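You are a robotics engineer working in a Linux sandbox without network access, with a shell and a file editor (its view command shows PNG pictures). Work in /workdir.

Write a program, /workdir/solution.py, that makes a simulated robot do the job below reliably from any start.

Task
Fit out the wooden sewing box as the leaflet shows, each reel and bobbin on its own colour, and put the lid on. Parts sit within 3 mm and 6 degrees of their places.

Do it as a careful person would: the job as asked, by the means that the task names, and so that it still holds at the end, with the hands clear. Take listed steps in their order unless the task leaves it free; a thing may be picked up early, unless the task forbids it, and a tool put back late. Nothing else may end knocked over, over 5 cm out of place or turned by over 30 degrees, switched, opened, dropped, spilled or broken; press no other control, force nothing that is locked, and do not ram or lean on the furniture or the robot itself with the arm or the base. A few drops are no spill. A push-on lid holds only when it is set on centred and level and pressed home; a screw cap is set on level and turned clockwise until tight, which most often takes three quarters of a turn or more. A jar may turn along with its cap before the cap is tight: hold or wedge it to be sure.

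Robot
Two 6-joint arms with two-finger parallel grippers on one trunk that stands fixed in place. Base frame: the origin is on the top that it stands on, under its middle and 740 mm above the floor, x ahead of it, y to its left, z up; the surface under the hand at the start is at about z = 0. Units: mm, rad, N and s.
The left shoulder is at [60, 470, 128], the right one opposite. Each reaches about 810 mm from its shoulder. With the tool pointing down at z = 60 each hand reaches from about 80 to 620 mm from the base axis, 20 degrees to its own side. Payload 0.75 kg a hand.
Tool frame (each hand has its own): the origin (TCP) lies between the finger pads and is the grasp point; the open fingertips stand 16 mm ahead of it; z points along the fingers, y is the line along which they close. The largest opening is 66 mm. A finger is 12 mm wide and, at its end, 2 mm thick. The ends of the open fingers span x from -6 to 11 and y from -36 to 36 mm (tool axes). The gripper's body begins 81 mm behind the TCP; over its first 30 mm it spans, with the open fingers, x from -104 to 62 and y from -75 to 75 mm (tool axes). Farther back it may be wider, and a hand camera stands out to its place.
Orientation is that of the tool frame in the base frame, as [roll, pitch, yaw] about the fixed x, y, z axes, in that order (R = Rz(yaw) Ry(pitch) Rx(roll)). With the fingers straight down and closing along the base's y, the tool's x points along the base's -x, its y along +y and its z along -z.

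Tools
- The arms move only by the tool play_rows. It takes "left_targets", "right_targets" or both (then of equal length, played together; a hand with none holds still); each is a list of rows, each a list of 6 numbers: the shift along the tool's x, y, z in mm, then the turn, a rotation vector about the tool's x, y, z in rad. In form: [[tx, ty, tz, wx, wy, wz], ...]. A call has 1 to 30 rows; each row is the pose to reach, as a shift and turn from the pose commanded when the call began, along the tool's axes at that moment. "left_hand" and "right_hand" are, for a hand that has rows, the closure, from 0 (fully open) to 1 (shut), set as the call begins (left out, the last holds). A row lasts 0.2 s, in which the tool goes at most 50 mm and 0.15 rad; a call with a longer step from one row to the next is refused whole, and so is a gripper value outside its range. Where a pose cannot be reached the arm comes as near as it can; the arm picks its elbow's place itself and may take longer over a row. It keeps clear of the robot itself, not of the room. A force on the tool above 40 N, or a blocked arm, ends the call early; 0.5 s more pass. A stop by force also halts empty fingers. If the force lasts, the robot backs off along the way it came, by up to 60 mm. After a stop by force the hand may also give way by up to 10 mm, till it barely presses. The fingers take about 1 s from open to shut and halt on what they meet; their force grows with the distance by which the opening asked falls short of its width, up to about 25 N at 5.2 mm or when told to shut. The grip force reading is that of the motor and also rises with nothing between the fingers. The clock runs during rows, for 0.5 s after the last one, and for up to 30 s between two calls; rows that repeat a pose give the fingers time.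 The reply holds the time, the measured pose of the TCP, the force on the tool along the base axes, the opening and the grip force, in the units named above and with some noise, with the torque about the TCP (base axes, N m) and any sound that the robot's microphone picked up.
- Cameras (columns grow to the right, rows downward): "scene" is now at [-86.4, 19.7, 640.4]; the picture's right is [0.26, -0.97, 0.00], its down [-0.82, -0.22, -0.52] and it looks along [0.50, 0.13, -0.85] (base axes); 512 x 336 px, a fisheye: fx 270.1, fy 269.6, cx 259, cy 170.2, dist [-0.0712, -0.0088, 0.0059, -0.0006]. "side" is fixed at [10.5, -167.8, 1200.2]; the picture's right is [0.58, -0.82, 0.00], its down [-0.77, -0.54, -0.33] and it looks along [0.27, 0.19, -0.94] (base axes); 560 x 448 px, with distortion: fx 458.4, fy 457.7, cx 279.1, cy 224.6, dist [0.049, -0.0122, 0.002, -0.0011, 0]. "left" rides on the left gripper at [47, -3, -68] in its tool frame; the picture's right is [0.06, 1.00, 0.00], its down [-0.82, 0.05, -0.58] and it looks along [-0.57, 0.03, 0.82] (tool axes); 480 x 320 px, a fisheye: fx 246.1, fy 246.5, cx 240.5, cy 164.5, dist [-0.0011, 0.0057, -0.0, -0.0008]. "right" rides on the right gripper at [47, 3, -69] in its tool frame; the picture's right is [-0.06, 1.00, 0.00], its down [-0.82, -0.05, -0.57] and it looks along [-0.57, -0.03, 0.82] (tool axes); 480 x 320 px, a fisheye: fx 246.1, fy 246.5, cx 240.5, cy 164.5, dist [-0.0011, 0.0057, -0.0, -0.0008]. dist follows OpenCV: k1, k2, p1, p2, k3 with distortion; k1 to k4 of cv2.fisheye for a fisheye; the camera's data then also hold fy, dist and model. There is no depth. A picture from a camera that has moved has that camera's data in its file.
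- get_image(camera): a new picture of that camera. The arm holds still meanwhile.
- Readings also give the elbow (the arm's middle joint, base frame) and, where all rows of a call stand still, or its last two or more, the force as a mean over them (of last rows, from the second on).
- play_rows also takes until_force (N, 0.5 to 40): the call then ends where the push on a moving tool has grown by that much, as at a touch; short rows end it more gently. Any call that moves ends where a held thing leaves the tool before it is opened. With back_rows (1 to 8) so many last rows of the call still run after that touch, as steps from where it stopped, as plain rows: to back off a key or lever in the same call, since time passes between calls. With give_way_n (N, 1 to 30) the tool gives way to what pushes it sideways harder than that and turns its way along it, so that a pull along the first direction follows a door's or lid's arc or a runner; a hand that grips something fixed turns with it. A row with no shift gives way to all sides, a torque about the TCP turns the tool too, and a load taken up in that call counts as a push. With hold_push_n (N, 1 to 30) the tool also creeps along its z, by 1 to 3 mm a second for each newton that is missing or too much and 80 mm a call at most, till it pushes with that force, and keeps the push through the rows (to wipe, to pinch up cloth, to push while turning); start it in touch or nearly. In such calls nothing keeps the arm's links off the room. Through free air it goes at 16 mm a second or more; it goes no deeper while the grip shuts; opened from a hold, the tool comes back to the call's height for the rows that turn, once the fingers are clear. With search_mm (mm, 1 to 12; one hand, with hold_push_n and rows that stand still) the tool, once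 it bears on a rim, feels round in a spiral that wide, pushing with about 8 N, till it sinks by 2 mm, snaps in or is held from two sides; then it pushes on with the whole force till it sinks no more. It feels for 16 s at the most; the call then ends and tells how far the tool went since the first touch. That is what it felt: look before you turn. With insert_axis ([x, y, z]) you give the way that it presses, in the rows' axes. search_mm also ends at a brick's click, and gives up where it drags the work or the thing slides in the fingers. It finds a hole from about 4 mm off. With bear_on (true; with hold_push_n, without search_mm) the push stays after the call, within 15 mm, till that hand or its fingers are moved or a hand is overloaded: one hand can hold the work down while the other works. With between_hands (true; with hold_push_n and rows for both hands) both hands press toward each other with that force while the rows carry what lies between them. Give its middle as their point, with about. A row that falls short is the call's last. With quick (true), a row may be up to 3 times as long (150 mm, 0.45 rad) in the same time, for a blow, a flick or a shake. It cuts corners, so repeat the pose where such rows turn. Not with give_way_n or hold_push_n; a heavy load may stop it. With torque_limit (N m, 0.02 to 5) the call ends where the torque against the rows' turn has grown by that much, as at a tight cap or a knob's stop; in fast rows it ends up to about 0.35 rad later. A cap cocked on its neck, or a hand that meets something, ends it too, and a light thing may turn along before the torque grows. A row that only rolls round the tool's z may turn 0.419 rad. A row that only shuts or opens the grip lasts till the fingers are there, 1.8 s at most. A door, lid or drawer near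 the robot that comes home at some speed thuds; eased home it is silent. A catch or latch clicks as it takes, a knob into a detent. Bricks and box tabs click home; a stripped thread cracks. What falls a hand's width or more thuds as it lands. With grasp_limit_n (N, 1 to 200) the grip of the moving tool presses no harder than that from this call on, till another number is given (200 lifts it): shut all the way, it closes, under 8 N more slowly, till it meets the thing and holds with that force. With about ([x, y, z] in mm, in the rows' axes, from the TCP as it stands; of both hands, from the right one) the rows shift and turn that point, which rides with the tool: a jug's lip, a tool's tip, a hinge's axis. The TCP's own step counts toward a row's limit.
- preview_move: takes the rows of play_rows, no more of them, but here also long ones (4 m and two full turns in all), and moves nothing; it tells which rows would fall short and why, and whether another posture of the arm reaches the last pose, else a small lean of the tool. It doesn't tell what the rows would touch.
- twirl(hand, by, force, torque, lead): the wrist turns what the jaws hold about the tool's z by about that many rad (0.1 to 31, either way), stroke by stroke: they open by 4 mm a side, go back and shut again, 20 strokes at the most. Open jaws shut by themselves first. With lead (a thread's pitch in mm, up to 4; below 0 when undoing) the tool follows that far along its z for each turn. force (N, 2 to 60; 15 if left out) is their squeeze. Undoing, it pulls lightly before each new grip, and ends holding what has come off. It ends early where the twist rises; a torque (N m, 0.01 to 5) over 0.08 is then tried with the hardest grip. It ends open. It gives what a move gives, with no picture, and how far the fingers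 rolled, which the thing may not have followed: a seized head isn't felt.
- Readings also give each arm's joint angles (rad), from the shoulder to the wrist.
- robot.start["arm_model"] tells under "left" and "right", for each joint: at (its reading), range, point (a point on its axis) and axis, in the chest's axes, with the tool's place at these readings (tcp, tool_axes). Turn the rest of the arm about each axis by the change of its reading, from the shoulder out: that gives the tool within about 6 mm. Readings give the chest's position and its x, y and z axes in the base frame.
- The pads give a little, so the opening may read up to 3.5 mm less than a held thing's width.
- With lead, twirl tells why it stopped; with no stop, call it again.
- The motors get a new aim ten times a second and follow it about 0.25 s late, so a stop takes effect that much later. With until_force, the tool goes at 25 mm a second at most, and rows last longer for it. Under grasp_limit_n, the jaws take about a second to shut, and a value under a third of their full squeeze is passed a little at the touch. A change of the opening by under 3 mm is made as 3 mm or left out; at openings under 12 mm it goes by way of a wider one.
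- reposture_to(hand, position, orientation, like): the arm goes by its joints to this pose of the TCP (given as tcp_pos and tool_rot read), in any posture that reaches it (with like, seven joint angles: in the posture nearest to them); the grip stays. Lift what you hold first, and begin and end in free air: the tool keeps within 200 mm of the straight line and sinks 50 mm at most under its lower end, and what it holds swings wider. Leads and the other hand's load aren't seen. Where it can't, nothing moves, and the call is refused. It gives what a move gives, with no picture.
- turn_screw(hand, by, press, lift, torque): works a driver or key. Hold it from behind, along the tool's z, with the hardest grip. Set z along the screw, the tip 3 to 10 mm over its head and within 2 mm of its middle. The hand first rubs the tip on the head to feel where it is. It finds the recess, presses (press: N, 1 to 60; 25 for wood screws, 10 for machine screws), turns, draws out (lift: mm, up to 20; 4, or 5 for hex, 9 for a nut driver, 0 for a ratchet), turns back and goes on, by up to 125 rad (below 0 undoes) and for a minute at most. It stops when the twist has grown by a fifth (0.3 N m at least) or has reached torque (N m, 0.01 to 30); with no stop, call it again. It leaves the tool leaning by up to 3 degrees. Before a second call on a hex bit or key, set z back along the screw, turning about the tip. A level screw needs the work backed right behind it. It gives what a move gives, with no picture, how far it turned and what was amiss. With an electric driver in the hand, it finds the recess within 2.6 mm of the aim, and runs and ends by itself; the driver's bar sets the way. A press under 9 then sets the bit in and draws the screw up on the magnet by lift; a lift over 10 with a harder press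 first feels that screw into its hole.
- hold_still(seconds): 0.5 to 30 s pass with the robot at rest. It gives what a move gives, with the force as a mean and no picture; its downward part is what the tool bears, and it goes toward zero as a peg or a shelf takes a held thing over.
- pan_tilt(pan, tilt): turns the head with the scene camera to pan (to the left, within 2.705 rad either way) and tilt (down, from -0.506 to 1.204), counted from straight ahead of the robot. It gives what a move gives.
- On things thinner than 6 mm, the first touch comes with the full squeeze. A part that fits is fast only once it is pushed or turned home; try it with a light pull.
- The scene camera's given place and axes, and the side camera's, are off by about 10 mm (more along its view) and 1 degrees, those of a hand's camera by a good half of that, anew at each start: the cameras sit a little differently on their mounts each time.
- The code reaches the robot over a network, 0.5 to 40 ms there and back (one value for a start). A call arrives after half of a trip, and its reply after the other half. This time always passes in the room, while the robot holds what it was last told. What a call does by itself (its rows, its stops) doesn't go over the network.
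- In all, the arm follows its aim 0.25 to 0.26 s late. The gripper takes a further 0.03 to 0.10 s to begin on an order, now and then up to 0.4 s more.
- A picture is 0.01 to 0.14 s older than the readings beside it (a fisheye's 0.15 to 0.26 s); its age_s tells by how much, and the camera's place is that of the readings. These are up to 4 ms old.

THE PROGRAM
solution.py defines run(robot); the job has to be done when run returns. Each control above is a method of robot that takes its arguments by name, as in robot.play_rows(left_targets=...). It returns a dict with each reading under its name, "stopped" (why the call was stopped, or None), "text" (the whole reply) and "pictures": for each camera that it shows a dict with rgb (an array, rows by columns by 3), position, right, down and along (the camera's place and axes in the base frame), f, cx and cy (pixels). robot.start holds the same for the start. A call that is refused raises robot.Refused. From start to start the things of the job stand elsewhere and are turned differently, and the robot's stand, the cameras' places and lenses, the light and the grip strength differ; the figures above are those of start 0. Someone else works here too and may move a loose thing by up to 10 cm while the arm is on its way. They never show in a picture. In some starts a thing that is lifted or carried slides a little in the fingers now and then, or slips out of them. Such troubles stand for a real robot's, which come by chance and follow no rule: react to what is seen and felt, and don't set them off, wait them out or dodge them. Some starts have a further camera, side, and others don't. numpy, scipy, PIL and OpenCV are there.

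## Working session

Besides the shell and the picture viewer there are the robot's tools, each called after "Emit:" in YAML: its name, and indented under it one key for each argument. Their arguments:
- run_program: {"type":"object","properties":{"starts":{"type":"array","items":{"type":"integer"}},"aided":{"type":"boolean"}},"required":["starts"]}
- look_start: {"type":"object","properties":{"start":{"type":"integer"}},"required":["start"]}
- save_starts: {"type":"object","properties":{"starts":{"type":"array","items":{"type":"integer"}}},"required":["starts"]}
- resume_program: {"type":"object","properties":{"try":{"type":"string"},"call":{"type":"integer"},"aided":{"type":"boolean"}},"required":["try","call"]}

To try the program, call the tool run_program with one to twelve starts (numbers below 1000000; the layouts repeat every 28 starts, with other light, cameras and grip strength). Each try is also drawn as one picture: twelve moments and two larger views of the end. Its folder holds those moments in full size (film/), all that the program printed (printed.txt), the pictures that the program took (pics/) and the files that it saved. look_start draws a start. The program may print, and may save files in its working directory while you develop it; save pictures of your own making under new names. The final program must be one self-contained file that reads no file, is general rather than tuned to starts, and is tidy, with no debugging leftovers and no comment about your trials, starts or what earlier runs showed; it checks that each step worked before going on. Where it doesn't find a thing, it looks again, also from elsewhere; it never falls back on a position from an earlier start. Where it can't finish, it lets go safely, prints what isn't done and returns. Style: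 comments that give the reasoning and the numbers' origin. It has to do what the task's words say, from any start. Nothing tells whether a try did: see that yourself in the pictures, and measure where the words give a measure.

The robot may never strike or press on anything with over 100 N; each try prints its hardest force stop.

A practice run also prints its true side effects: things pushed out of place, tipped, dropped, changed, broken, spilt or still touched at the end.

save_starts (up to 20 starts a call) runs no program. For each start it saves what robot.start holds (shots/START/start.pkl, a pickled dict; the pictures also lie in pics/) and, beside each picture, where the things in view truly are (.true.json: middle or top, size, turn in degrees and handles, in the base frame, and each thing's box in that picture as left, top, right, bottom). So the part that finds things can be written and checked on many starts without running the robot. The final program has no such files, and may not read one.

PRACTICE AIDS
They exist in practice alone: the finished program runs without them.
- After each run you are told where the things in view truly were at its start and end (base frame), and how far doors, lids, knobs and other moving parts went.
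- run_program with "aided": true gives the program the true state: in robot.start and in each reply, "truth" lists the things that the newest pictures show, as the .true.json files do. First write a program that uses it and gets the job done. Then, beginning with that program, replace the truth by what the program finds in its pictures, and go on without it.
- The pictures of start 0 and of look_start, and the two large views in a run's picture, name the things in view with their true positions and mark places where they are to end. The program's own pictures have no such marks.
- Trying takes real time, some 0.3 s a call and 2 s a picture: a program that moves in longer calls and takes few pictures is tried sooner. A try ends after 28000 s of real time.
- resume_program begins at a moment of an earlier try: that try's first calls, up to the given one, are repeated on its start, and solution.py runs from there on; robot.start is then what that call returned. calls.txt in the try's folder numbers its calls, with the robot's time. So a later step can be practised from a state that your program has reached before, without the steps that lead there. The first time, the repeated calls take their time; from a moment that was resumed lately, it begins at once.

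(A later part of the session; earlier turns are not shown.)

View /workdir/tmp/t221_0.png

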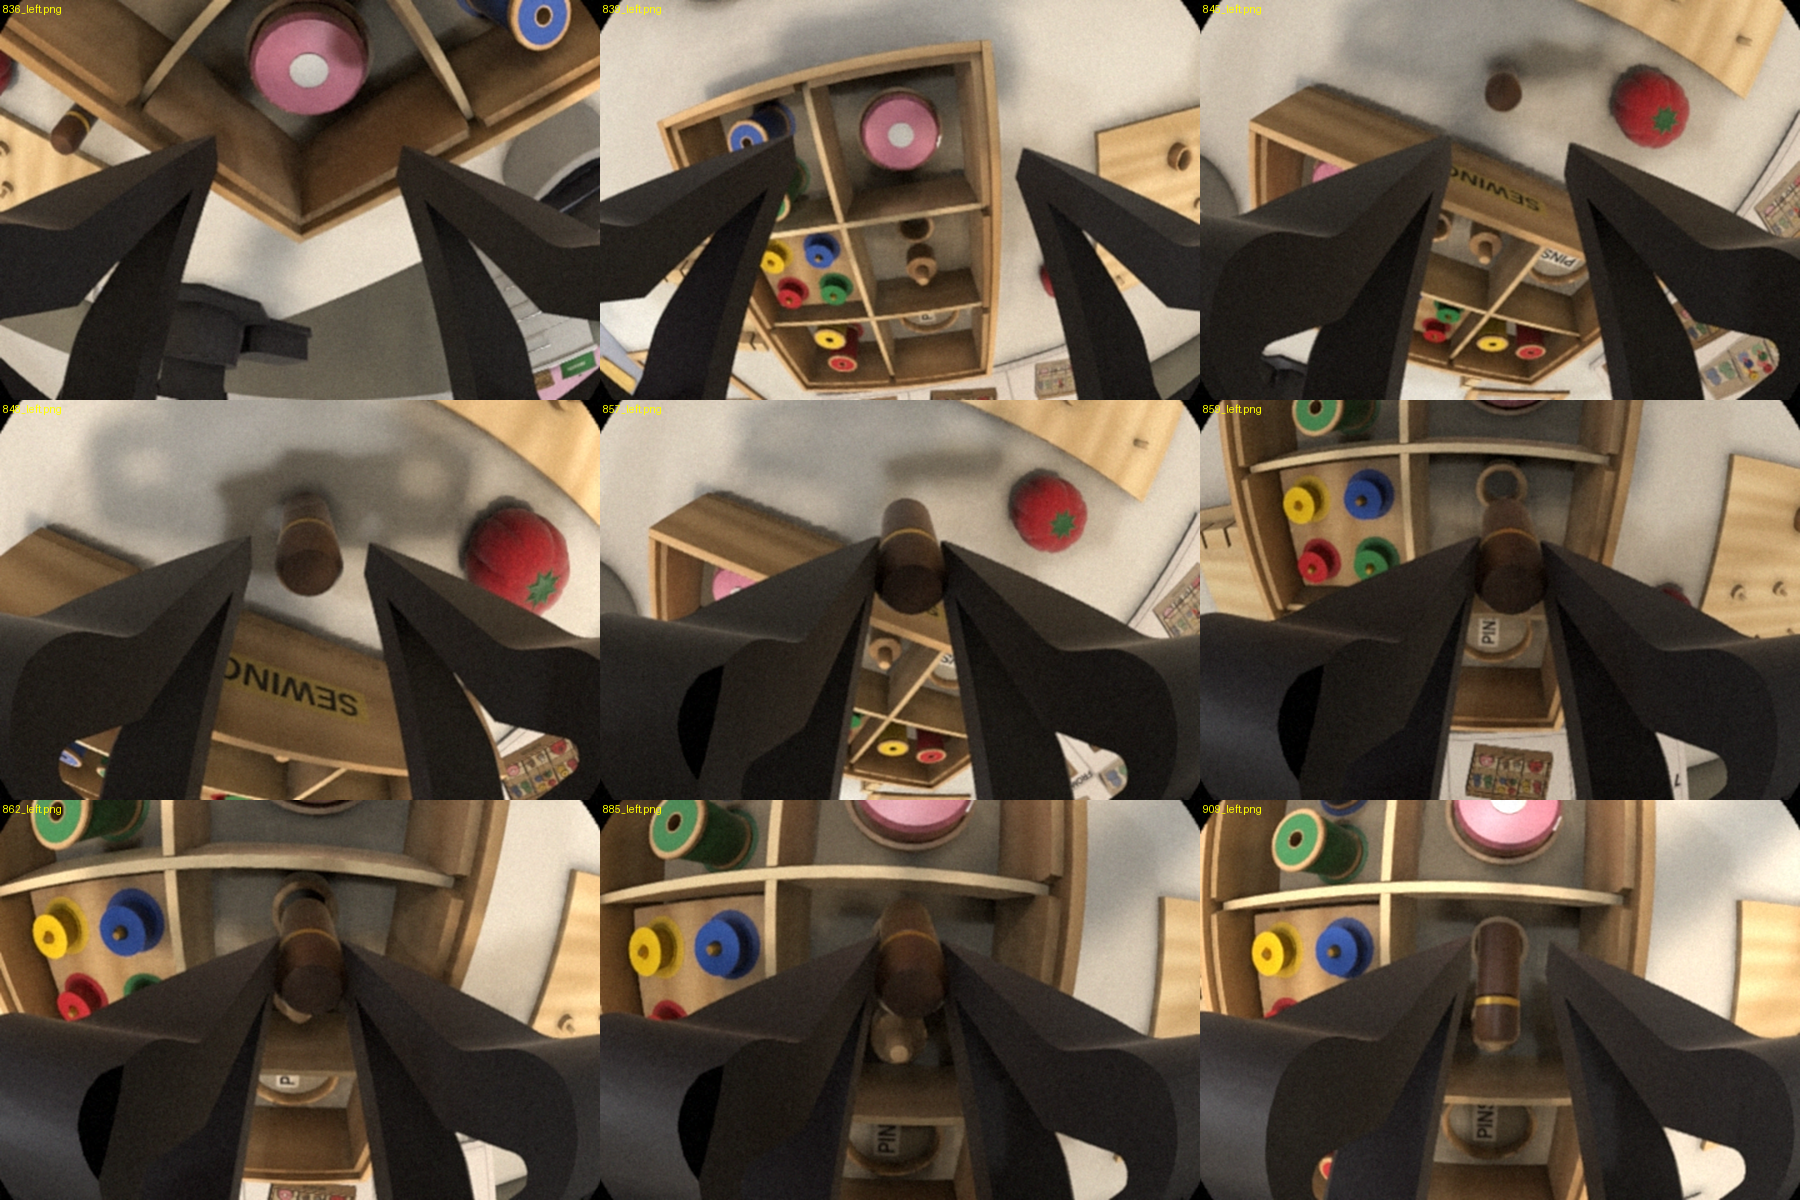

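```bash
cd /workdir; cat src/k_find.py
```

```text
# ----------------------------------------------------------------------------------------------
# Finding the things
# ----------------------------------------------------------------------------------------------
WALL = Shape().solid((0, 300), (-1500, 1500), (0, 1200)).block((6, 300), (-1500, 1500), (0, 1200), FELT, 1, False)
# The rack's three slots lie 32 mm apart; the long divider stands in an outer one. The middle one is
# emptied last: alone in an outer slot, a divider is easily wedged by the rack's own weight.
RACK_SLOTS = [flat_pose(0, y, 8) for y in (-32, 32, 0)]
TABLE_POINTS = np.array([(x, y, 15.0) for x in range(-20, 680, 25) for y in range(-500, 660, 25)])


def lying_pose(part, place, yaw):
    middle = flat_pose(*place[:2], place[2] + part.width / 2, yaw)
    return middle @ pose(R=rot((0, part.topples, 0))) @ pose(-UP * part.height / 2)


def group_edges(view, group, T, others):
    """The visible edges of a group of shapes [(shape, place), ...] at T, as those of one thing."""
    parts = []
    for i, (shape, place) in enumerate(group):
        e = visible_edges(view, shape, T @ place, [(s, T @ p) for s, p in group[:i] + group[i + 1:]] + others, 4)
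        parts.append((apply(place, e.P), e.D @ place[:3, :3].T, e.change))
    return Edges(view, *map(np.vstack, zip(*parts)))


class Finder(Worker):
    def __init__(self, robot):
        super().__init__(robot)
        self.lens, self.head_error, self.random = {}, np.eye(4), np.random.default_rng(0)
        # By how many edge points the pictures favour the order in which the rack's dividers are thought to stand.
        self.lead = 0

    def head_view(self):
        """A picture of the whole table, with the arms out of the way."""
        self.robot.pan_tilt(pan=0.0, tilt=1.05)
        self.robot.hold_still(seconds=0.5)
        view = View(self.robot.get_image(camera="scene")["pictures"]["scene"])
        view.T, view.others = self.head_error @ view.T, [self.figure(arm) for arm in self.arms.values()]
        return view

    def calibrate_head(self, view):
        """Put the head's camera right by the box, once the hands have measured where that is."""
        explain(view, view.others)
        for _, T in match(view, [(BOX, np.eye(4))], turned_about(self.rig.box(), (-0.03, 0, 0.03)), 60, 3)[:1]:
            fit = Fit(lambda T: [visible_edges(view, BOX, T, view.others)], T, information(20, 0.015), (4, 3, 2, 2))
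            note("head", fit.count, fit.share, gap(fit.T, self.rig.box()) * (1, 1, 1, 57, 57, 57))
            if fit.share > 0.6:
                self.head_error = self.rig.box() @ inv(fit.T)
                view.T = self.head_error @ view.T

    def find_large(self, view, group, yaws, but, lying=np.eye(4), centres=((330, -300), (330, 0), (330, 300))):
        """The correlation and the pose of a large thing's best match anywhere in the head's view."""
        explain(view, self.room.scene(but) + view.others)
        rough = [found for x, y in centres
                 for found in match(view, group, [flat_pose(x, y, 0, yaw) @ lying for yaw in yaws], 230, 6)]
        fine = [found for _, T in sorted(rough, key=lambda f: -f[0])[:4]
                for found in match(view, group, turned_about(T, np.arange(-2, 3) * 3 * DEG), 16, 4)]
        return max(fine, key=lambda f: f[0], default=(0, None))

    def find_box(self, view, last=None):
        group = [(BOX, np.eye(4))] + [(thing.shape, thing.seat) for thing in self.room.kit if thing.seated]
        yaws = np.arange(24) * 15 * DEG if last is None else heading(last) + np.arange(-4, 5) * 12 * DEG
        score, T = self.find_large(view, group, yaws, [self.room.box, *self.room.kit])
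        note("box", score)
        if score < 0.55:
            raise Trouble("the box is not to be seen")
        self.rig.put_box(T, 20)

    def find_walls(self, view, margin):
        """Put the walls where the view shows them, less a margin. The left arm's foot takes up y to 572 mm."""
        walls = self.room.walls
        for axis in (0, 1):
            at = find_wall(view, axis, self.room.scene(walls.values()) + view.others)
            note("wall", axis, at)
            if at and (axis not in walls or -30 < at - walls[axis].T[axis, 3] < 110):
                wall = walls.setdefault(axis, Thing("wall", WALL))
                wall.T = flat_pose(0, 0, 0, axis * np.pi / 2) @ flat_pose(max(at - margin, 566), 0)

    def find_rack(self, view):
        """Find the rack, with the dividers that have not been taken from it."""
        room = self.room
        slots = {thing: slot for thing, slot in zip(room.kit, RACK_SLOTS) if not thing.handled}
        group = [(RACK, np.eye(4))] + [(thing.shape, slot) for thing, slot in slots.items()]
        score, T = self.find_large(view, group, np.arange(24) * 15 * DEG, [room.rack, *slots])
        note("rack", score)
        if score > 0.5:
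            room.rack.T, self.lead = T, 0
            for thing, slot in slots.items():
                thing.T = T @ slot

    def find_lid(self, view):
        lid = self.room.kit[-1]
        score, T = self.find_large(view, [(LID, np.eye(4))], np.arange(18) * 10 * DEG, [lid])
        note("lid", score)
        lid.T = T if score > 0.5 else None

    def overview(self, view, margin):
        """Find the large things in the head's view, each in what those before it leave unexplained."""
        room = self.room
        for thing in (room.rack, room.board, room.leaflet, *room.kit):
            thing.T = None
        self.find_rack(view)
        self.find_lid(view)
        score, T = self.find_large(view, [(BOARD, np.eye(4))], np.arange(-3, 4) * 10 * DEG, [room.board])
        room.board.T = T if score > 0.25 else None
        # The leaflet stands behind the work, facing the robot: it is sought within 230 mm of the table's far middle.
        score, T = self.find_large(view, [(LEAFLET, np.eye(4))], np.arange(-3, 4) * 8 * DEG, [room.leaflet],
                                   LEAFLET_LEAN, [(540, 40)])
        room.leaflet.T = T if score > 0.35 else None
        self.find_walls(view, margin)

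    def calibrate(self, arm, count=6):
        """Look at the box from several sides: that tells the arm's errors, and where the box is."""
        seen = 0
        looks = (0, 30, 280), (0.8, 25, 260), (-0.8, 25, 260), (0, 50, 300), (1.6, 20, 230), (-1.6, 20, 230)
        for turn, slant, distance in looks[:count]:
            middle = apply(self.rig.box(), (0, 0, 30))
            poses = [camera_pose(middle, bearing(arm.side, middle) + turn * k, (slant + more) * DEG, distance + farther)
                     for k in (1, 0.7) for more, farther in ((0, 0), (12, 0), (12, 50), (25, 50))]
            view = self.go_and_look(arm, poses, (55, 30, 20)[min(seen, 2)])
            seen += bool(view and view.box_fit)
            note("calibrate", arm.side, view and view.box_fit and (view.box_fit.count, round(view.box_fit.share, 2)))
        return seen

    def showing(self, lens, cameras):
        """How well each of these camera poses shows each of the table's points, from 0 to 1."""
        Q = np.einsum("npi,nij->npj", TABLE_POINTS - cameras[:, None, :3, 3], cameras[:, :3, :3]).astype(np.float32)
        return lens.sees(lens.pixels(Q)) * np.clip((520 - norm(Q, axis=2)) / 150, 0, 1).astype(np.float32)

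    def sweep(self, weights, done, in_box=()):
        """Take the pictures that show the most of the table's points by their weights, till done() holds."""
        options = []
        for arm in self.arms.values() if not done() else ():
            poses = np.array([camera_pose(np.array([x, y, 0.0]), bearing(arm.side, (x, y)) + turn, slant * DEG, 320)
                              for x in range(110, 600, 90) for y in range(-440, 600, 90)
                              for turn in (-1.5, -0.75, 0, 0.75, 1.5) for slant in (10, 30)])
            poses = poses[slack(arm.side, self.rig.joints(arm.side, poses)) > 0.08]
            options.append((arm, poses, self.showing(self.lens[arm.side], poses @ self.rig.mount(arm.side))))
        need, last = np.ones(len(TABLE_POINTS), np.float32), None
        while not done():
            gains = [np.minimum(shown, need) @ weights * (1.5 if arm is last else 1) for arm, _, shown in options]
            (arm, poses, shown), gain = max(zip(options, gains), key=lambda o: o[1].max())
            if gain.max() < 30 * weights.mean():
                return
            order, last = np.argsort(-gain)[:12], arm
            self.park(arm.mate)
            view = self.go_and_look(arm, poses[order])
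            shown[order] = 0
            if view:
                self.notice(view, in_box=in_box)
                rays = TABLE_POINTS - view.T[:3, 3]
                clear = cast(self.room.scene(self.room.kit), view.T[:3, 3], unit(rays))[0] > norm(rays, axis=1) - 30
                seen = self.showing(self.lens[arm.side], view.T[None])[0] * np.where(clear, 0.8, 0.2)
                need = np.maximum(need - seen, 0)
                note("sweep", arm.side, gain.max(), need.mean())

    def in_view(self, view, shape, T, scene):
        """The share of a shape's edges that the view should show, and from near enough."""
        eye = view.T[:3, 3]
        P = apply(T, shape.edges(apply(inv(T), eye), 8)[0])
        P = P[::len(P) // 150 + 1]
        far = norm(P - eye, axis=1)
        return np.mean(view.sees(view.project(P), 4) & (far < 480) & (cast(scene, eye, unit(P - eye))[0] > far - 12))

    def groups(self, thing):
        """The ways a large thing may look: the rack, with what it still holds, either way round."""
        room = self.room
        if thing is not room.rack:
            return [[(thing, np.eye(4))]]
        inside = [(t, inv(thing.T) @ t.T) for t in room.kit[:3] if t.T is not None and not t.seated]
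        inside = [(t, place) for t, place in inside if norm(place[:3, 3]) < 50 and lean(place) < 0.2]
        return [[(thing, np.eye(4))] + [(t, flat_pose(0, 0, 0, turn) @ place) for t, place in inside]
                for turn in (0, np.pi)]

    def outvoted(self, view, ways, T, scene):
        """Whether this view and those before it show the dividers in the rack at T the second way round.

        The two ways look so alike that a shadow can pass for the difference. So only the sharp
        edges that one has and the other lacks, such as the long divider's ends, get a vote."""
        for vote, way, other in zip((1, -1), ways, ways[::-1]):
            edges = group_edges(view, way, T, scene)
            apart = np.hstack([clearances(*thing, edges.P[:, None], np.zeros(1)) for thing in other]).min(1)
            plane, weight = edges.measure(T, 2)
            self.lead += vote * np.sum((apart > 4) & (weight > 0.3) & (np.abs(edges.misfit(T, plane)[0]) < 2))
        swapped, self.lead = bool(self.lead < 0), abs(self.lead)
        return swapped

    def check_large(self, view, thing):
        """Measure the rack, the board, the leaflet or the lid anew if the view shows enough of it."""
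        groups = self.groups(thing)
        scene = self.room.scene([t for t, _ in groups[0]]) + view.others
        seen = self.in_view(view, thing.shape, thing.T, scene)
        # The rack's long parallel edges let half of it fit in more than one place.
        if seen < max(0.55 if thing is self.room.rack else 0.35, thing.score - 0.15):
            return
        explain(view, scene)
        found, prior = [], information((5, 5, 1), (0.005, 0.005, 0.05))
        ways = [[(t.shape, place) for t, place in group] for group in groups]
        # Near its last place first, then as far off as someone may have moved it (100 mm, and a margin).
        for reach, turns in ((40, (-3, 0, 3)), (125, range(-24, 25, 8))):
            for way in ways:
                for score, T in match(view, way, turned_about(thing.T, np.array(turns) * DEG), reach, 3)[:1]:
                    fit = Fit(lambda T: [group_edges(view, way, T, scene)], T, prior, (8, 5, 3, 2))
                    note("large", thing.name, reach, seen, score, fit.count, fit.share, gap(fit.T, thing.T)[:2])
                    if score > 0.3 and fit.count > 60 and fit.share > 0.45:
                        found.append((fit.share + score, fit.T))
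            if found:
                T = max(found, key=lambda f: f[0])[1]
                group = groups[len(ways) > 1 and self.outvoted(view, ways, T, scene)]
                note("lead", self.lead, group is not groups[0])
                T = step(thing.T, gap(T, thing.T) * (1, 1, 0, 0, 0, 1))
                for t, place in group:
                    t.T, t.score = T @ place, seen
                return

    def resting_poses(self, thing, place):
        """The ways in which a round part may stand or lie at this place."""
        room, part, board = self.room, thing.shape, self.room.board.T
        under = room.scene([*room.kit[:-1], *room.walls.values()])
        level = 500 - np.median([cast(under, np.r_[place[:2] + d, 500], -UP[None])[0][0]
                                 for d in ((7, 0), (-4, 6), (-4, -6))])
        level = 8 if 8 < level < 26 and norm(place[:2] - room.box.T[:2, 3]) > 170 else level
        poses, seat = [flat_pose(*place[:2], level)], room.box.T @ thing.seat
        if norm(place[:2] - seat[:2, 3]) < 20:
            # Caught on the edge of its seat, it leans by about 0.16 rad.
            poses += [seat] + [raised(seat, 4) @ pose(R=rot((0.16 * np.cos(a), 0.16 * np.sin(a), 0))) for a in range(6)]
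        if board is not None:
            # On the board a bobbin sits on a collar; over its edge a part leans with one side on the table.
            local = apply(inv(board), place)[:2]
            inside = (104, 123) - np.abs(local)
            if inside.min() > 0 and part.height < 15:
                poses.append(flat_pose(*place[:2], 15))
            for k in np.flatnonzero((np.abs(inside) < part.width / 2 + part.height / 4) & (inside.min() > -part.width)):
                axis = np.cross(UP, board[:3, k]) * np.sign(local[k])
                poses += [pose((*place[:2], 0.4 * part.width * tilt), rot(axis * tilt)) for tilt in (0.22, 0.36)]
                poses += [flat_pose(*place[:2], 8 - min(level, 8))]
        if part.width < 40:
            poses += [lying_pose(part, (*place[:2], level), k * np.pi / 6) for k in range(6 if part.flips else 12)]
        return poses

    def judge(self, view, thing, poses, reach, scene, count=2):
        """The best few of these poses for a part, slid by up to reach mm and fitted, with scores from 0 to 1."""
        part, judged = thing.shape, [(0.0, poses[0])]
        group, prior = [(part, np.eye(4))], information((3, 3, 0.5), (0.06, 0.06, 0.1))
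        grain = np.clip(norm(poses[0][:3, 3] - view.T[:3, 3]) / view.f, part.width / 20, 2.5)
        if part.shiny:
            found = match_outline(view, part, poses, reach, scene)
        else:
            found = match(view, group, poses, reach, grain, scene)
        for likeness, T in found[:count]:
            if likeness > max(0.25, found[0][0] - 0.06 * count) and self.in_view(view, part, T, scene) > 0.6:
< truncated lines 251-253 >
...iew, group, [T], 1.5 * grain, grain, scene))) / 2
                else:
                    score = 0.65 * likeness + 0.35 * fit.share * min(1, fit.count / 25)
                judged.append((score, fit.T))
        return sorted(judged, key=lambda j: -j[0])

    def backdrop(self, view, but):
        """Explain a view by all but these things. Returns that scene, and where the table and the box show."""
        room, fixed = self.room, self.room.things(but)
        scene = [(t.shape, t.T) for t in fixed] + [(room.feet, np.eye(4)), *view.others]
        explain(view, scene)
        ground = [-1] + [i for i, t in enumerate(fixed) if t is room.board or t.shape is LID]
        inside = [i for i, t in enumerate(fixed) if t is room.box or t.seated]
        return scene, np.isin(view.behind, ground), np.isin(view.behind, inside)

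    def place_of(self, view, uv, scene):
        """Where the middle of a part seen at this pixel would be; None if that is too far off to tell."""
        eye, ray = view.T[:3, 3], view.T[:3, :3] @ view.rays(uv)
        place = eye + ray * (cast(scene, eye, ray[None])[0][0] + 14 / min(ray[2], -0.1))
        near = norm(place - eye) < 470 and -50 < place[0] < 760 and -520 < place[1] < 700 and ray[2] < -0.4
        return place if near else None

    def confirm(self, view, thing, scene, others):
        """Whether the view shows a part where it was. One that it should show and doesn't is given up."""
        if self.in_view(view, thing.shape, thing.T, scene + others) < 0.85:
            return False
        score, T = self.judge(view, thing, [thing.T], 16, scene)[0]
        if score < thing.shape.clear:
            other = self.judge(view, thing, self.resting_poses(thing, thing.middle), 16, scene)[0]
            score, T = other if other[0] > score else (score, T)
        note("check", thing.name, score, thing.score)
        if score > thing.shape.clear - 0.3:
            thing.T = T if score > thing.score - 0.1 else thing.T
            thing.score = min(0.9, max(score, thing.score) + 0.02)
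        else:
            thing.score -= 0.2
            if thing.score < thing.shape.clear - 0.3:
                thing.lose()
        return score > thing.shape.clear

    def notice(self, view, but=(), in_box=()):
        """Check all that should be in a picture, and search it for parts that are missing or have moved.

        Only the things in_box are sought in the box as well: its shadows would pass for the dull ones."""
        room, eye = self.room, view.T[:3, 3]
        for thing in (room.rack, room.board, room.leaflet, room.kit[-1]):
            if thing.T is not None and not thing.seated and thing not in but:
                self.check_large(view, thing)
        held = [arm.held for arm in self.arms.values()]
        parts = [t for t in room.kit if t.shape.round and not t.seated and t not in but and t not in held]
        scene, ground, inside = self.backdrop(view, parts)
        sure = [thing for thing in parts if thing.T is not None and self.confirm(
            view, thing, scene, [(t.shape, t.T) for t in parts if t.T is not None and t is not thing])]
        offers = []
        for thing in [t for t in parts if t not in sure and t.score < 0.85 and not t.shape.shiny]:
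            usable, reach = ground | inside & (thing in in_box), thing.shape.width / 3 + 6
            places = [self.place_of(view, uv, scene) for uv in blobs(view, usable, thing.shape)]
            places = [p for p in places if p is not None and not any(t.score > 0.82 and norm(
                np.cross(t.middle - eye, unit(p - eye))) < 0.6 * max(t.shape.width, t.shape.height) for t in parts)]
            offers += [(*self.judge(view, thing, self.resting_poses(thing, place), reach, scene)[0], thing)
                       for place in places[:3]]
        for offer in sorted(offers, key=lambda o: -o[0]):
            self.accept(*offer, parts)
        for thing in [t for t in parts if t.shape.shiny and t not in sure]:
            scene, ground, inside = self.backdrop(view, [thing])
            places = [self.place_of(view, uv, scene) for uv in glints(view, ground | inside & (thing in in_box))]
            for place in [p for p in places if p is not None][:4]:
                score, T = self.judge(view, thing, self.resting_poses(thing, place), 15, scene)[0]
                middle = apply(T, (0, 0, thing.shape.height / 2))
                if room.distances(middle[None, None], np.zeros(1), [thing], [(room.feet, np.eye(4))]).min() > 2.5:
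                    self.accept(score, T, thing, ())

    def accept(self, score, T, thing, parts):
        """Take T for a part's pose if that is its best so far, and better than what else was thought to be there."""
        middle = apply(T, (0, 0, thing.shape.height / 2))
        rivals = [t for t in parts
                  if t.T is not None and norm(t.middle - middle) < (t.shape.width + thing.shape.width) * 0.45]
        if score > max([thing.shape.clear - 0.15] + [t.score for t in (thing, *rivals)]) \
                and all(norm(middle - place) > 15 for place in thing.not_at):
            note("found", thing.name, score, middle.round(), lean(T))
            for rival in rivals:
                rival.lose()
            thing.T, thing.score = T, score

    def close_views(self, point, distance=200, slant=38):
        """Pictures of a point from one side after another, each by the nearer arm if that can."""
        for turn in (0.9, -0.9, 0.0, 1.9, -1.9, np.pi):
            for arm in sorted(self.arms.values(), key=lambda a: norm(point - SHOULDER[a.side])):
                if not arm.held:
                    azimuth = bearing(arm.side, point) + turn
                    poses = [camera_pose(point, azimuth + aside, (slant + more) * DEG, distance + farther)
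                             for farther in (0, 40, 90) for more in (0, -14, 12, -28) for aside in (0, 0.3, -0.3)]
                    self.park(arm.mate)
                    view = self.go_and_look(arm, poses)
                    if view:
                        yield view
                        break

    def study(self, thing):
        """Look at a round part from three sides and settle how it stands or lies, if it is there at all."""
        part, middle, views, guesses = thing.shape, thing.middle, [], []
        for view in self.close_views(middle):
            self.notice(view, [thing])
            scene = self.backdrop(view, [thing])[0]
            if self.in_view(view, part, thing.T, scene) > 0.7:
                views.append((view, scene))
                guesses += self.judge(view, thing, [thing.T, *self.resting_poses(thing, middle)], 16, scene, 3)
            if len(views) == 3:
                break
        if not views:
            return
        # A pose that is right in one picture only has the wrong height or lean: the others show it elsewhere.
        judged = max(([self.judge(view, thing, [T], 4, scene)[0] for view, scene in views]
                      for _, T in sorted(guesses, key=lambda g: -g[0])[:7]), key=lambda js: sum(j[0] for j in js))
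        scores, T = np.array([j[0] for j in judged]) + 1e-6, judged[0][1]
        note("study", thing.name, scores, lean(T), T[:3, 3])
        if scores.mean() < part.clear - 0.24:
            thing.not_at.append(middle)
            thing.lose()
        else:
            thing.T = step(T, np.average([gap(j[1], T) for j in judged], 0, scores ** 4))
            thing.score = max(scores.max(), part.clear + 0.05)

    def seek(self, thing):
        """Look for a thing: round its last place, in the box, then everywhere."""
        room = self.room
        if not thing.shape.round:
            return self.seek_large(thing)
        weights = [np.ones(len(TABLE_POINTS), np.float32)]
        if thing.last is not None:
            away = norm((TABLE_POINTS - thing.last[:3, 3])[:, :2], axis=1)
            weights.insert(0, np.float32(np.exp(-0.5 * (away / 80) ** 2)))
        for weight in weights:
            self.sweep(weight, lambda: thing.T is not None, [thing] if thing.handled else ())
            if thing.T is None and thing.handled:
                for view in self.close_views(apply(room.box.T, (0, 0, 30)), 260, 18):
                    self.notice(view, in_box=[thing])
                    if thing.T is not None:
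                        return
        if thing.T is None:
            thing.not_at.clear()

    def find_fallen(self, thing, views):
        """Search views for a divider or the lid in any pose near its last place. Returns the share met, and the pose.

        Of many random poses the best are kept and scattered anew, ever less widely and on sharper clues."""
        room, part = self.room, thing.shape
        middle, half = np.array(part.solids[0][:3]), np.array(part.solids[0][3:6])
        along, across = half * (1, 0, 0), half * ((0, 0, 1) if part.flat else (0, 1, 0))
        sides = [(along, across), (across, along), (across - 10 * unit(across), along)]
        lines = np.array([np.linspace(k * a - b, k * a + b, 8) for a, b in sides for k in (-1, 1)])
        outline = lines[:4].reshape(-1, 3)
        for view in views:
            explain(view, room.scene([thing]) + view.others)
        images = [clues(view, part.colour) for view in views]
        last = flat_pose(*apply(thing.last, middle)[:2], 0, heading(thing.last))
        poses = np.array([raised(last, z) @ pose(R=rot((k * (np.pi / 8 if part.flat else 0.03), 0, 0)))
                          for z in (2, 15, 30, 45, 60, 72) for k in range(-4, 4)])
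        poses = scattered(poses, 4000, (15, 28, 28), 0.15, self.random)
        for blur, keep, spread in ((5, 1500, 6), (3.5, 600, 4), (2.5, 300, 2.5), (1.5, 100, 1.5), (1.2, 4, 0)):
            poses = poses[np.abs(placed(poses, outline)[..., 2].min(1) - 36) < 38 + blur]
            score = sum(match_plate(view, cv2.GaussianBlur(image, (0, 0), blur) * (blur / 2, blur / 2, 1), lines, poses)
                        for view, image in zip(views, images))
            # Only the best of those that are much alike stays, and none that cuts into something.
            poses = poses[np.argsort(-score)]
            cells = np.round(np.c_[poses[:, :3, 3] / 3, poses[:, :3, 0] * 40, poses[:, 2, 1:3] * 10] / blur)
            poses = poses[np.sort(np.unique(cells, axis=0, return_index=True)[1])[:3 * keep + 100]]
            d = room.distances(placed(poses, 0.9 * outline), np.zeros(len(outline)), [thing, room.rack]).min(1)
            poses = poses[d > -1 - blur][:keep]
            if spread:
                poses = scattered(poses, 35, *spread * np.array([(1.5, 1, 1), (0.04, 0.01, 0.01)]), self.random)
        # The notches settle which edge is up, and the slide along it.
        guesses = [T @ pose((slide, 0, 0), rot((roll, 0, 0))) @ pose(-middle)
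                   for T in poses for roll in (0, np.pi) for slide in (0, -8, 8, -16, 16)]
        # What slips at once drops back to where it was taken from.
        guesses += [thing.taken_at @ pose((slide, 0, 0)) for slide in (0, -8, 8)]
        others = room.scene([thing])
        fits = [Fit(lambda T: [visible_edges(view, part, T, others + view.others, 4, True) for view in views],
                    T, information(4, 0.1), (4, 3, 2)) for T in guesses if lean(T) < 2.4]
        note("guesses", [(fit.count, round(fit.share, 2), fit.T[:3, 3]) for fit in fits[-3:]])
        return max(((fit.share, fit.T) for fit in fits if fit.count > 100), key=lambda f: f[0], default=(0, None))

    def seek_large(self, thing):
        """Look for the lid or a divider: round the place where it fell, then with the head and from nearby."""
        room = self.room
        if thing.handled:
            aim = thing.last[:3, 3] * (1, 1, 0) + (0, 0, 30) + self.random.normal(size=3) * (12, 12, 0)
            views = list(itertools.islice(self.close_views(aim, 270, self.random.uniform(22, 36)), 4))
            share, T = self.find_fallen(thing, views) if views else (0, None)
            note("fallen", share, T if T is None else (T[:3, 3], lean(T)))
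            if share > 0.6:
                thing.T, thing.score = T, 1.0
                return
        for arm in self.arms.values():
            self.park(arm)
        view = self.head_view()
        if thing.shape is LID:
            self.find_lid(view)
        elif thing.handled:
            yaws = np.arange(18) * 10 * DEG
            score, T = self.find_large(view, [(thing.shape, np.eye(4))], yaws, [thing], LYING_DIVIDER[0])
            note("lying", score)
            thing.last = T if score > 0.6 else thing.last
        else:
            self.find_rack(view)
        large = thing if thing.shape is LID else room.rack
        large.score = 0.0
        self.examine(large)

    def examine(self, large):
        """Measure a large thing from nearby, if only the head has seen it so far.

        Of the rack, most has to be seen, and its order has to lead by 15 points: 60 mm of edge."""
        def known():
            return large.score > 0.7 and self.lead > 15 if large is self.room.rack else large.score > 0

        if large.T is not None and not known():
            for view in itertools.islice(self.close_views(large.T[:3, 3], 280, 25), 4):
                self.check_large(view, large)
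                if known():
                    return

    def find_box_again(self):
        """Someone has moved the box: find it with the head, then with a free hand."""
        for arm in self.arms.values():
            self.park(arm)
        self.find_box(self.head_view(), self.rig.box())
        self.calibrate(next(arm for arm in self.arms.values() if not arm.held), 3)

    def get_ready(self):
        for arm in self.arms.values():
            arm.sync()
            # Something dark behind a finger hides its outline; then the hand turns aside.
            for turn in (0, 0.5, -0.5):
                self.travel(arm, PARK[arm.side] @ flat_pose(0, 0, 0, turn), **arm.opened(FULL_OPENING))
                view = arm.look()
                if arm.learn_mount(view):
                    break
            # What the camera shows well: 12 px clear of the fingers and of the picture's rim.
            view.free = cv2.erode(view.free.astype(np.uint8), np.ones((25, 25)), borderValue=0) > 0
            self.lens[arm.side] = view
        # Till it is calibrated, the head's camera misplaces the walls by up to 45 mm; then by 15, a hand's by 6.
        view = self.head_view()
        self.find_box(view)
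        self.overview(view, 45)
        for arm in self.arms.values():
            self.calibrate(arm)
            self.park(arm)
        self.calibrate_head(view)
        self.overview(view, 15)
        corner = self.go_and_look(self.arms["left"], [camera_pose(np.array([x, y, 0.0]), 0.8, 45 * DEG, 300)
                                                      for y in (560, 520, 470) for x in (560, 500)])
        if corner:
            self.find_walls(corner, 6)
            self.notice(corner)
```

```bash
cd /workdir; cat src/g_box.py; sed -n 1,149p src/c_fit.py; grep -n "def presence" -A28 src/g_match.py; ls -t tmp/*.py | head -20; cat py
```

```text
def see_box(rig, arm, view, others=(), slide=0, least=0.55):
    """Fit the box to a hand camera's picture and calibrate by it.

    Returns the fit, or None if less than the given share of the box's edges is found."""
    view.T, guess = rig.camera(arm.side, view.q), rig.box()
    seen = inv(view.T) @ guess

    def misfit(x):
        return gap(rig.camera(arm.side, view.q, x) @ seen, rig.box(x))

    # What the calibration can't explain: 0.3 mm and 1 mrad at the camera.
    lever = np.eye(6)
    lever[:3, 3:] = -skew(guess[:3, 3] - view.T[:3, 3])
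    play = lever @ np.linalg.inv(information(0.3, 0.001)) @ lever.T
    J = rig.slope(misfit, rig.x)[1]
    prior = np.linalg.inv(J @ rig.P @ J.T + play + np.linalg.inv(information((3, 3, 0.1), (1e-4, 1e-4, 0.02))))
    fit = Fit(lambda T: [visible_edges(view, BOX, T, others)], guess, prior, (4, 2))
    if slide or fit.count > 150 and fit.share < 0.62:
        # In a posture that the calibration hasn't met, the box may show some 15 px off.
        edges = visible_edges(view, BOX, guess, others, 5)
        turns = np.arange(-5, 6) * 0.015 if slide else (-0.015, 0, 0.015)
        if len(edges) > 50:
            fit = max(fit, Fit(lambda T: [visible_edges(view, BOX, T, others)], guess, prior, (10, 6, 3, 2),
                               edges.slid(guess, slide or 16, turns)), key=lambda f: f.share)
    if fit.count < 150 or fit.share < least:
        return None
    seen, noise = inv(view.T) @ fit.T, np.linalg.inv(fit.info + information(50, 0.2)) + play
    rig.loosen_box(0.1)
    # By chance, six degrees of freedom give over 25 once in 3000 pictures: more likely the box has been moved.
    if rig.surprise(misfit, noise) > 25:
        rig.loosen_box(10)
    rig.learn(misfit, noise)
    view.box_seen = seen
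    anchor(rig, arm, view)
    return fit


def anchor(rig, arm, view):
    """Near the box, the picture tells better where the hand is than the calibration does."""
    if view.box_seen is not None:
        view.T = rig.box() @ inv(view.box_seen)
        arm.tweak = view.T @ inv(rig.camera(arm.side, view.q))


# ----------------------------------------------------------------------------------------------
# Fitting a shape's edges to a picture
# ----------------------------------------------------------------------------------------------
# Brightness and two colour differences of log RGB. Shadows change only the first, so it counts less.
OPPONENT = np.array([[0.2, 0.2, 0.2], [0.9, -0.9, 0.0], [0.45, 0.45, -0.9]]).T


def tone(rgb):
    return np.log(np.asarray(rgb, np.float32) + 12) @ OPPONENT


class Edges:
    """Points P with tangents D on a thing's edges, and the change of tone expected across each.

    Across those marked either_way the change may also go the other way; where none is given, any clear
    change will do. That goes for all edges of a shiny thing, which mirrors what is round it."""

    def __init__(self, view, P, D, change, either_way=False, shiny=False):
        self.view, self.P, self.D, self.change, self.shiny = view, P, D, change, shiny
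        self.either_way, self.vague = np.zeros(len(P), bool) | either_way, ~change.any(1)

    def __len__(self):
        return len(self.P)

    def where(self, T):
        uv = self.view.project(apply(T, self.P))
        along = unit(self.view.project(apply(T, self.P + 0.1 * self.D)) - uv)
        return uv, along, along[:, ::-1] * (1, -1)

    def profiles(self, T, reach):
        """Every half pixel across each edge: how fast the picture changes, and how well that suits."""
        uv, along, across = self.where(T)
        s = np.arange(-reach - 1.0, reach + 1.1, 0.5)
        line = uv[:, None] + across[:, None] * s[None, :, None]
        rgb = sum(self.view.sample(line + k * along[:, None]) for k in (-1.0, 0.0, 1.0)) / 3
        slope = rgb[:, 2:] - rgb[:, :-2]
        change = (slope / (rgb[:, 1:-1] + 12)) @ OPPONENT
        likeness = (unit(change) * unit(self.change)[:, None]).sum(2)
        likeness[self.either_way] = np.abs(likeness[self.either_way])
        # The edge lies where the plain values change fastest; the logarithm's peak is off to the dark side.
        strength = norm((slope / (rgb.mean(1, keepdims=True) + 12)) @ OPPONENT, axis=2)
        clear = np.minimum(1, norm(change, axis=2) / (0.1 * norm(self.change, axis=1) + 1e-6)[:, None])
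        good = np.clip((likeness - 0.3) / 0.5, 0, 1) * clear
        good[self.vague] = np.clip(norm(change[self.vague], axis=2) / 0.04 - 0.4, 0, 1)
        if self.shiny:
            # Less the slope of its surroundings (2.5 px), a soft shadow leaves nothing.
            change = np.float32(change[..., 0])
            strength = np.abs(change - cv2.GaussianBlur(change, (0, 1), 5, sigmaY=0.01)) * 2
            good = np.clip(strength / 0.015 - 0.4, 0, 1)
        return s[1:-1], strength, good * self.view.sees(line[:, 1:-1])

    def measure(self, T, reach):
        """For each edge the normal of the plane through the camera in which it is seen, and a weight."""
        s, strength, good = self.profiles(T, reach)
        inner = strength[:, 1:-1]
        peak = (inner >= strength[:, :-2]) & (inner > strength[:, 2:])
        score = peak * good[:, 1:-1] * np.sqrt(inner) * np.exp(-0.5 * (s[1:-1] / reach) ** 2)
        k, i, found = score.argmax(1) + 1, np.arange(len(self)), score.max(1) > 0
        a, b, c = strength[i, k - 1], strength[i, k], strength[i, k + 1]
        offset = s[k] + 0.25 * (a - c) / np.minimum(a - 2 * b + c, -1e-9) * found
        uv, along, across = self.where(T)
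        uv = uv + across * offset[:, None]
        plane = unit(np.cross(self.view.rays(uv), self.view.rays(uv + along)))
        return plane @ self.view.T[:3, :3].T, found * good[i, k] ** 2

    def misfit(self, T, plane):
        """The edges' distances from their planes in pixels, and how a step of T changes them."""
        P = apply(T, self.P)
        ray = P - self.view.T[:3, 3]
        plane = plane * (self.view.f / norm(ray, axis=1))[:, None]
        return (plane * ray).sum(1), np.c_[plane, np.cross(P - T[:3, 3], plane)]

    def suits(self, T, reach, moves):
        """How well the edges suit the picture after each of many moves of their pixels (moves x edges x 2)."""
        s, strength, good = self.profiles(T, reach)
        good = cv2.GaussianBlur((good * np.minimum(strength / 0.1, 1)).astype(np.float32), (0, 1), 2.5, sigmaY=0.01)
        k = np.round((np.einsum("mei,ei->me", moves, self.where(T)[2]) - s[0]) * 2).astype(int)
        return good[np.arange(len(self)), np.clip(k, 0, len(s) - 1)].mean(1)

    def slid(self, T, reach, turns=(0.0,)):
        """T after the slide and turn across the picture, within reach pixels, that suits the edges best."""
        uv, grid = self.where(T)[0], np.arange(-reach, reach + 0.1, 1.5, np.float32)
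        slides, best = np.stack(np.meshgrid(grid, grid), -1).reshape(-1, 1, 2), (-1, None)
        for turn in turns:
            moves = slides + np.float32(turn * (uv - uv.mean(0))[:, ::-1] * (1, -1))
            score = self.suits(T, 1.5 * reach, moves)
            best = max(best, (score.max(), moves[score.argmax()]), key=lambda b: b[0])
        R = Rotation.align_vectors(self.view.rays(uv + best[1]), self.view.rays(uv))[0].as_matrix()
        return self.view.T @ pose(R=R) @ inv(self.view.T) @ T


def visible_edges(view, shape, T, others=(), spacing=2.5, whole=False):
    """The edges of a shape at T that the view should show clearly, with the others in the way.

    With whole, all of its outline counts, whatever lies behind it."""
    eye, to_camera = view.T[:3, 3], inv(view.T) @ T
    P, D = shape.edges(apply(inv(T), eye), spacing)
    Q = apply(to_camera, P)
    uv = view.pixels(Q)
    along = view.pixels(apply(to_camera, P + 0.1 * D)) - uv
    # An edge seen nearly end on (under 0.2 of its full size) has no clear direction.
    keep = view.sees(uv, 3) & (norm(along, axis=1) > 0.02 * view.f / norm(Q, axis=1))
    P, D, Q, uv, across = P[keep], D[keep], Q[keep], uv[keep], unit(along[keep])[:, ::-1] * (1, -1)
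    scene = [(shape, T), *others]
    keep = cast(scene, eye, unit(Q) @ view.T[:3, :3].T)[0] > norm(Q, axis=1) - 0.7
    P, D, uv, across = P[keep], D[keep], uv[keep], across[keep]
    sides = np.vstack([uv + k * across for k in (-1.6, -0.4, 0.4, 1.6)])
    _, colour, which = cast(scene, eye, view.rays(sides) @ view.T[:3, :3].T)
    colour, own = tone(colour).reshape(4, -1, 3), which.reshape(4, -1)[1:3] == 0
    change, outline = colour[2] - colour[1], own[0] != own[1]
    # Another edge within 1.6 px would pull this one aside; a change under 0.1 is lost in the grain.
    crowding = norm(colour[0] - colour[1], axis=1) + norm(colour[3] - colour[2], axis=1)
    keep = own.any(0) & (norm(change, axis=1) > 0.1) & (crowding < 0.6 * norm(change, axis=1))
    if whole or shape.shiny:
        keep, change[outline] = keep | outline, 0
    keep &= view.sees(uv + 3 * across) & view.sees(uv - 3 * across)
    return Edges(view, P[keep], D[keep], change[keep], outline[keep] & shape.dull, shape.shiny)


class Fit:
    """The pose T at which a thing's edges suit the pictures best.

    edges_at(T) lists the Edges in each picture, prior is the information (6 x 6) that the first
    guess carries, and each reach is one round that seeks the edges within so many pixels.
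    The result holds the pictures' own information, the number of edges and the share that was met."""

    def __init__(self, edges_at, guess, prior, reaches=(6, 3, 2), begin=None):
        self.T, self.info, self.count, self.share = guess if begin is None else begin, np.zeros((6, 6)), 0, 0.0
        for reach in reaches:
            seen = [(e, *e.measure(self.T, reach)) for e in edges_at(self.T) if len(e)]
            if not seen:
                self.info, self.count, self.share = np.zeros((6, 6)), 0, 0.0
                return
            good = np.concatenate([w for _, _, w in seen])
            for _ in range(5):
                r, J = (np.concatenate(a) for a in zip(*(e.misfit(self.T, plane) for e, plane, _ in seen)))
                # Cauchy weights. Neighbours share their errors, so each edge counts as good to 1 px only.
                w = good / (1 + (4 * r / reach) ** 2)
                self.info = J.T * w @ J
                pull = J.T @ (w * r) + prior @ gap(self.T, guess)
                self.T = step(self.T, -np.linalg.solve(self.info + prior, pull))
            self.count, self.share = len(r), np.mean((good > 0.3) & (np.abs(r) < 1))


def information(shift, turn):
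    """The information of a pose known to so many mm and rad (one number each, or one for each axis)."""
    return np.diag(1 / np.r_[np.ones(3) * shift, np.ones(3) * turn] ** 2)


68:def presence(view, shape, T, scene):
69-    """How much of the contrast that a part at T would add to an explained view is in it.
70-
71-    That is over a third where the part is there, and less where it isn't, even on a spot of its own colour."""
72-    eye = view.T[:3, 3]
73-    P = level_grid(apply(T, UP * shape.height / 2), 24, max(shape.width, shape.height) / 24).reshape(-1, 3)
74-    rays, uv = unit(P - eye), view.project(P)
75-    drawn = tone(cast([(shape, T), *scene], eye, rays)[1]) - tone(cast(scene, eye, rays)[1])
76-    near = (cv2.dilate(np.uint8(drawn.any(1)).reshape(49, 49), np.ones((5, 5))).ravel() > 0) & view.sees(uv)
77-    drawn = (drawn - drawn[near].sum(0) / max(near.sum(), 1)) * near[:, None]
78-    return (view.sample(uv, view.rest) * drawn).sum() / ((drawn ** 2).sum() + 1e-6)
79-
80-
81-def sharp_edges(view):
82-    """For each pixel, how clearly a sharp edge passes (0 to 1), as a complex number with twice its angle.
83-
84-    Doubling makes dark-to-light and light-to-dark alike; what counts as clear is set by the picture's grain."""
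85-    if view.sharp is None:
86-        light = np.log(view.smooth.sum(2) + 36)
87-        light = cv2.GaussianBlur(light, (0, 0), 0.7) - cv2.GaussianBlur(light, (0, 0), 2.2)
88-        slope = cv2.Sobel(light, -1, 1, 0) + 1j * cv2.Sobel(light, -1, 0, 1)
89-        view.sharp = slope ** 2 / (np.abs(slope) ** 2 + (2 * np.median(np.abs(slope[view.free]))) ** 2) * view.free
90-    return view.sharp
91-
92-
93-def match_outline(view, shape, poses, reach, others=()):
94-    """As match, for a shiny thing: its shades change with the light, so only its outline counts."""
95-    found = []
96-    for T in poses:
tmp/end055.py
tmp/end054.py
tmp/solution_053_final.py
tmp/mv.py
tmp/x.py
tmp/r194.py
tmp/r190.py
tmp/r193.py
tmp/r192.py
tmp/r191.py
tmp/pin2.py
tmp/pin1.py
tmp/end050.py
tmp/solution_050_final.py
tmp/e9.py
tmp/v6.py
tmp/e8.py
tmp/e7.py
tmp/v8.py
tmp/v7.py
#!/bin/bash
cd /workdir; PYTHONPATH=$PYTHONPATH:/workdir OMP_NUM_THREADS=1 OPENBLAS_NUM_THREADS=1 exec python "$@"
```

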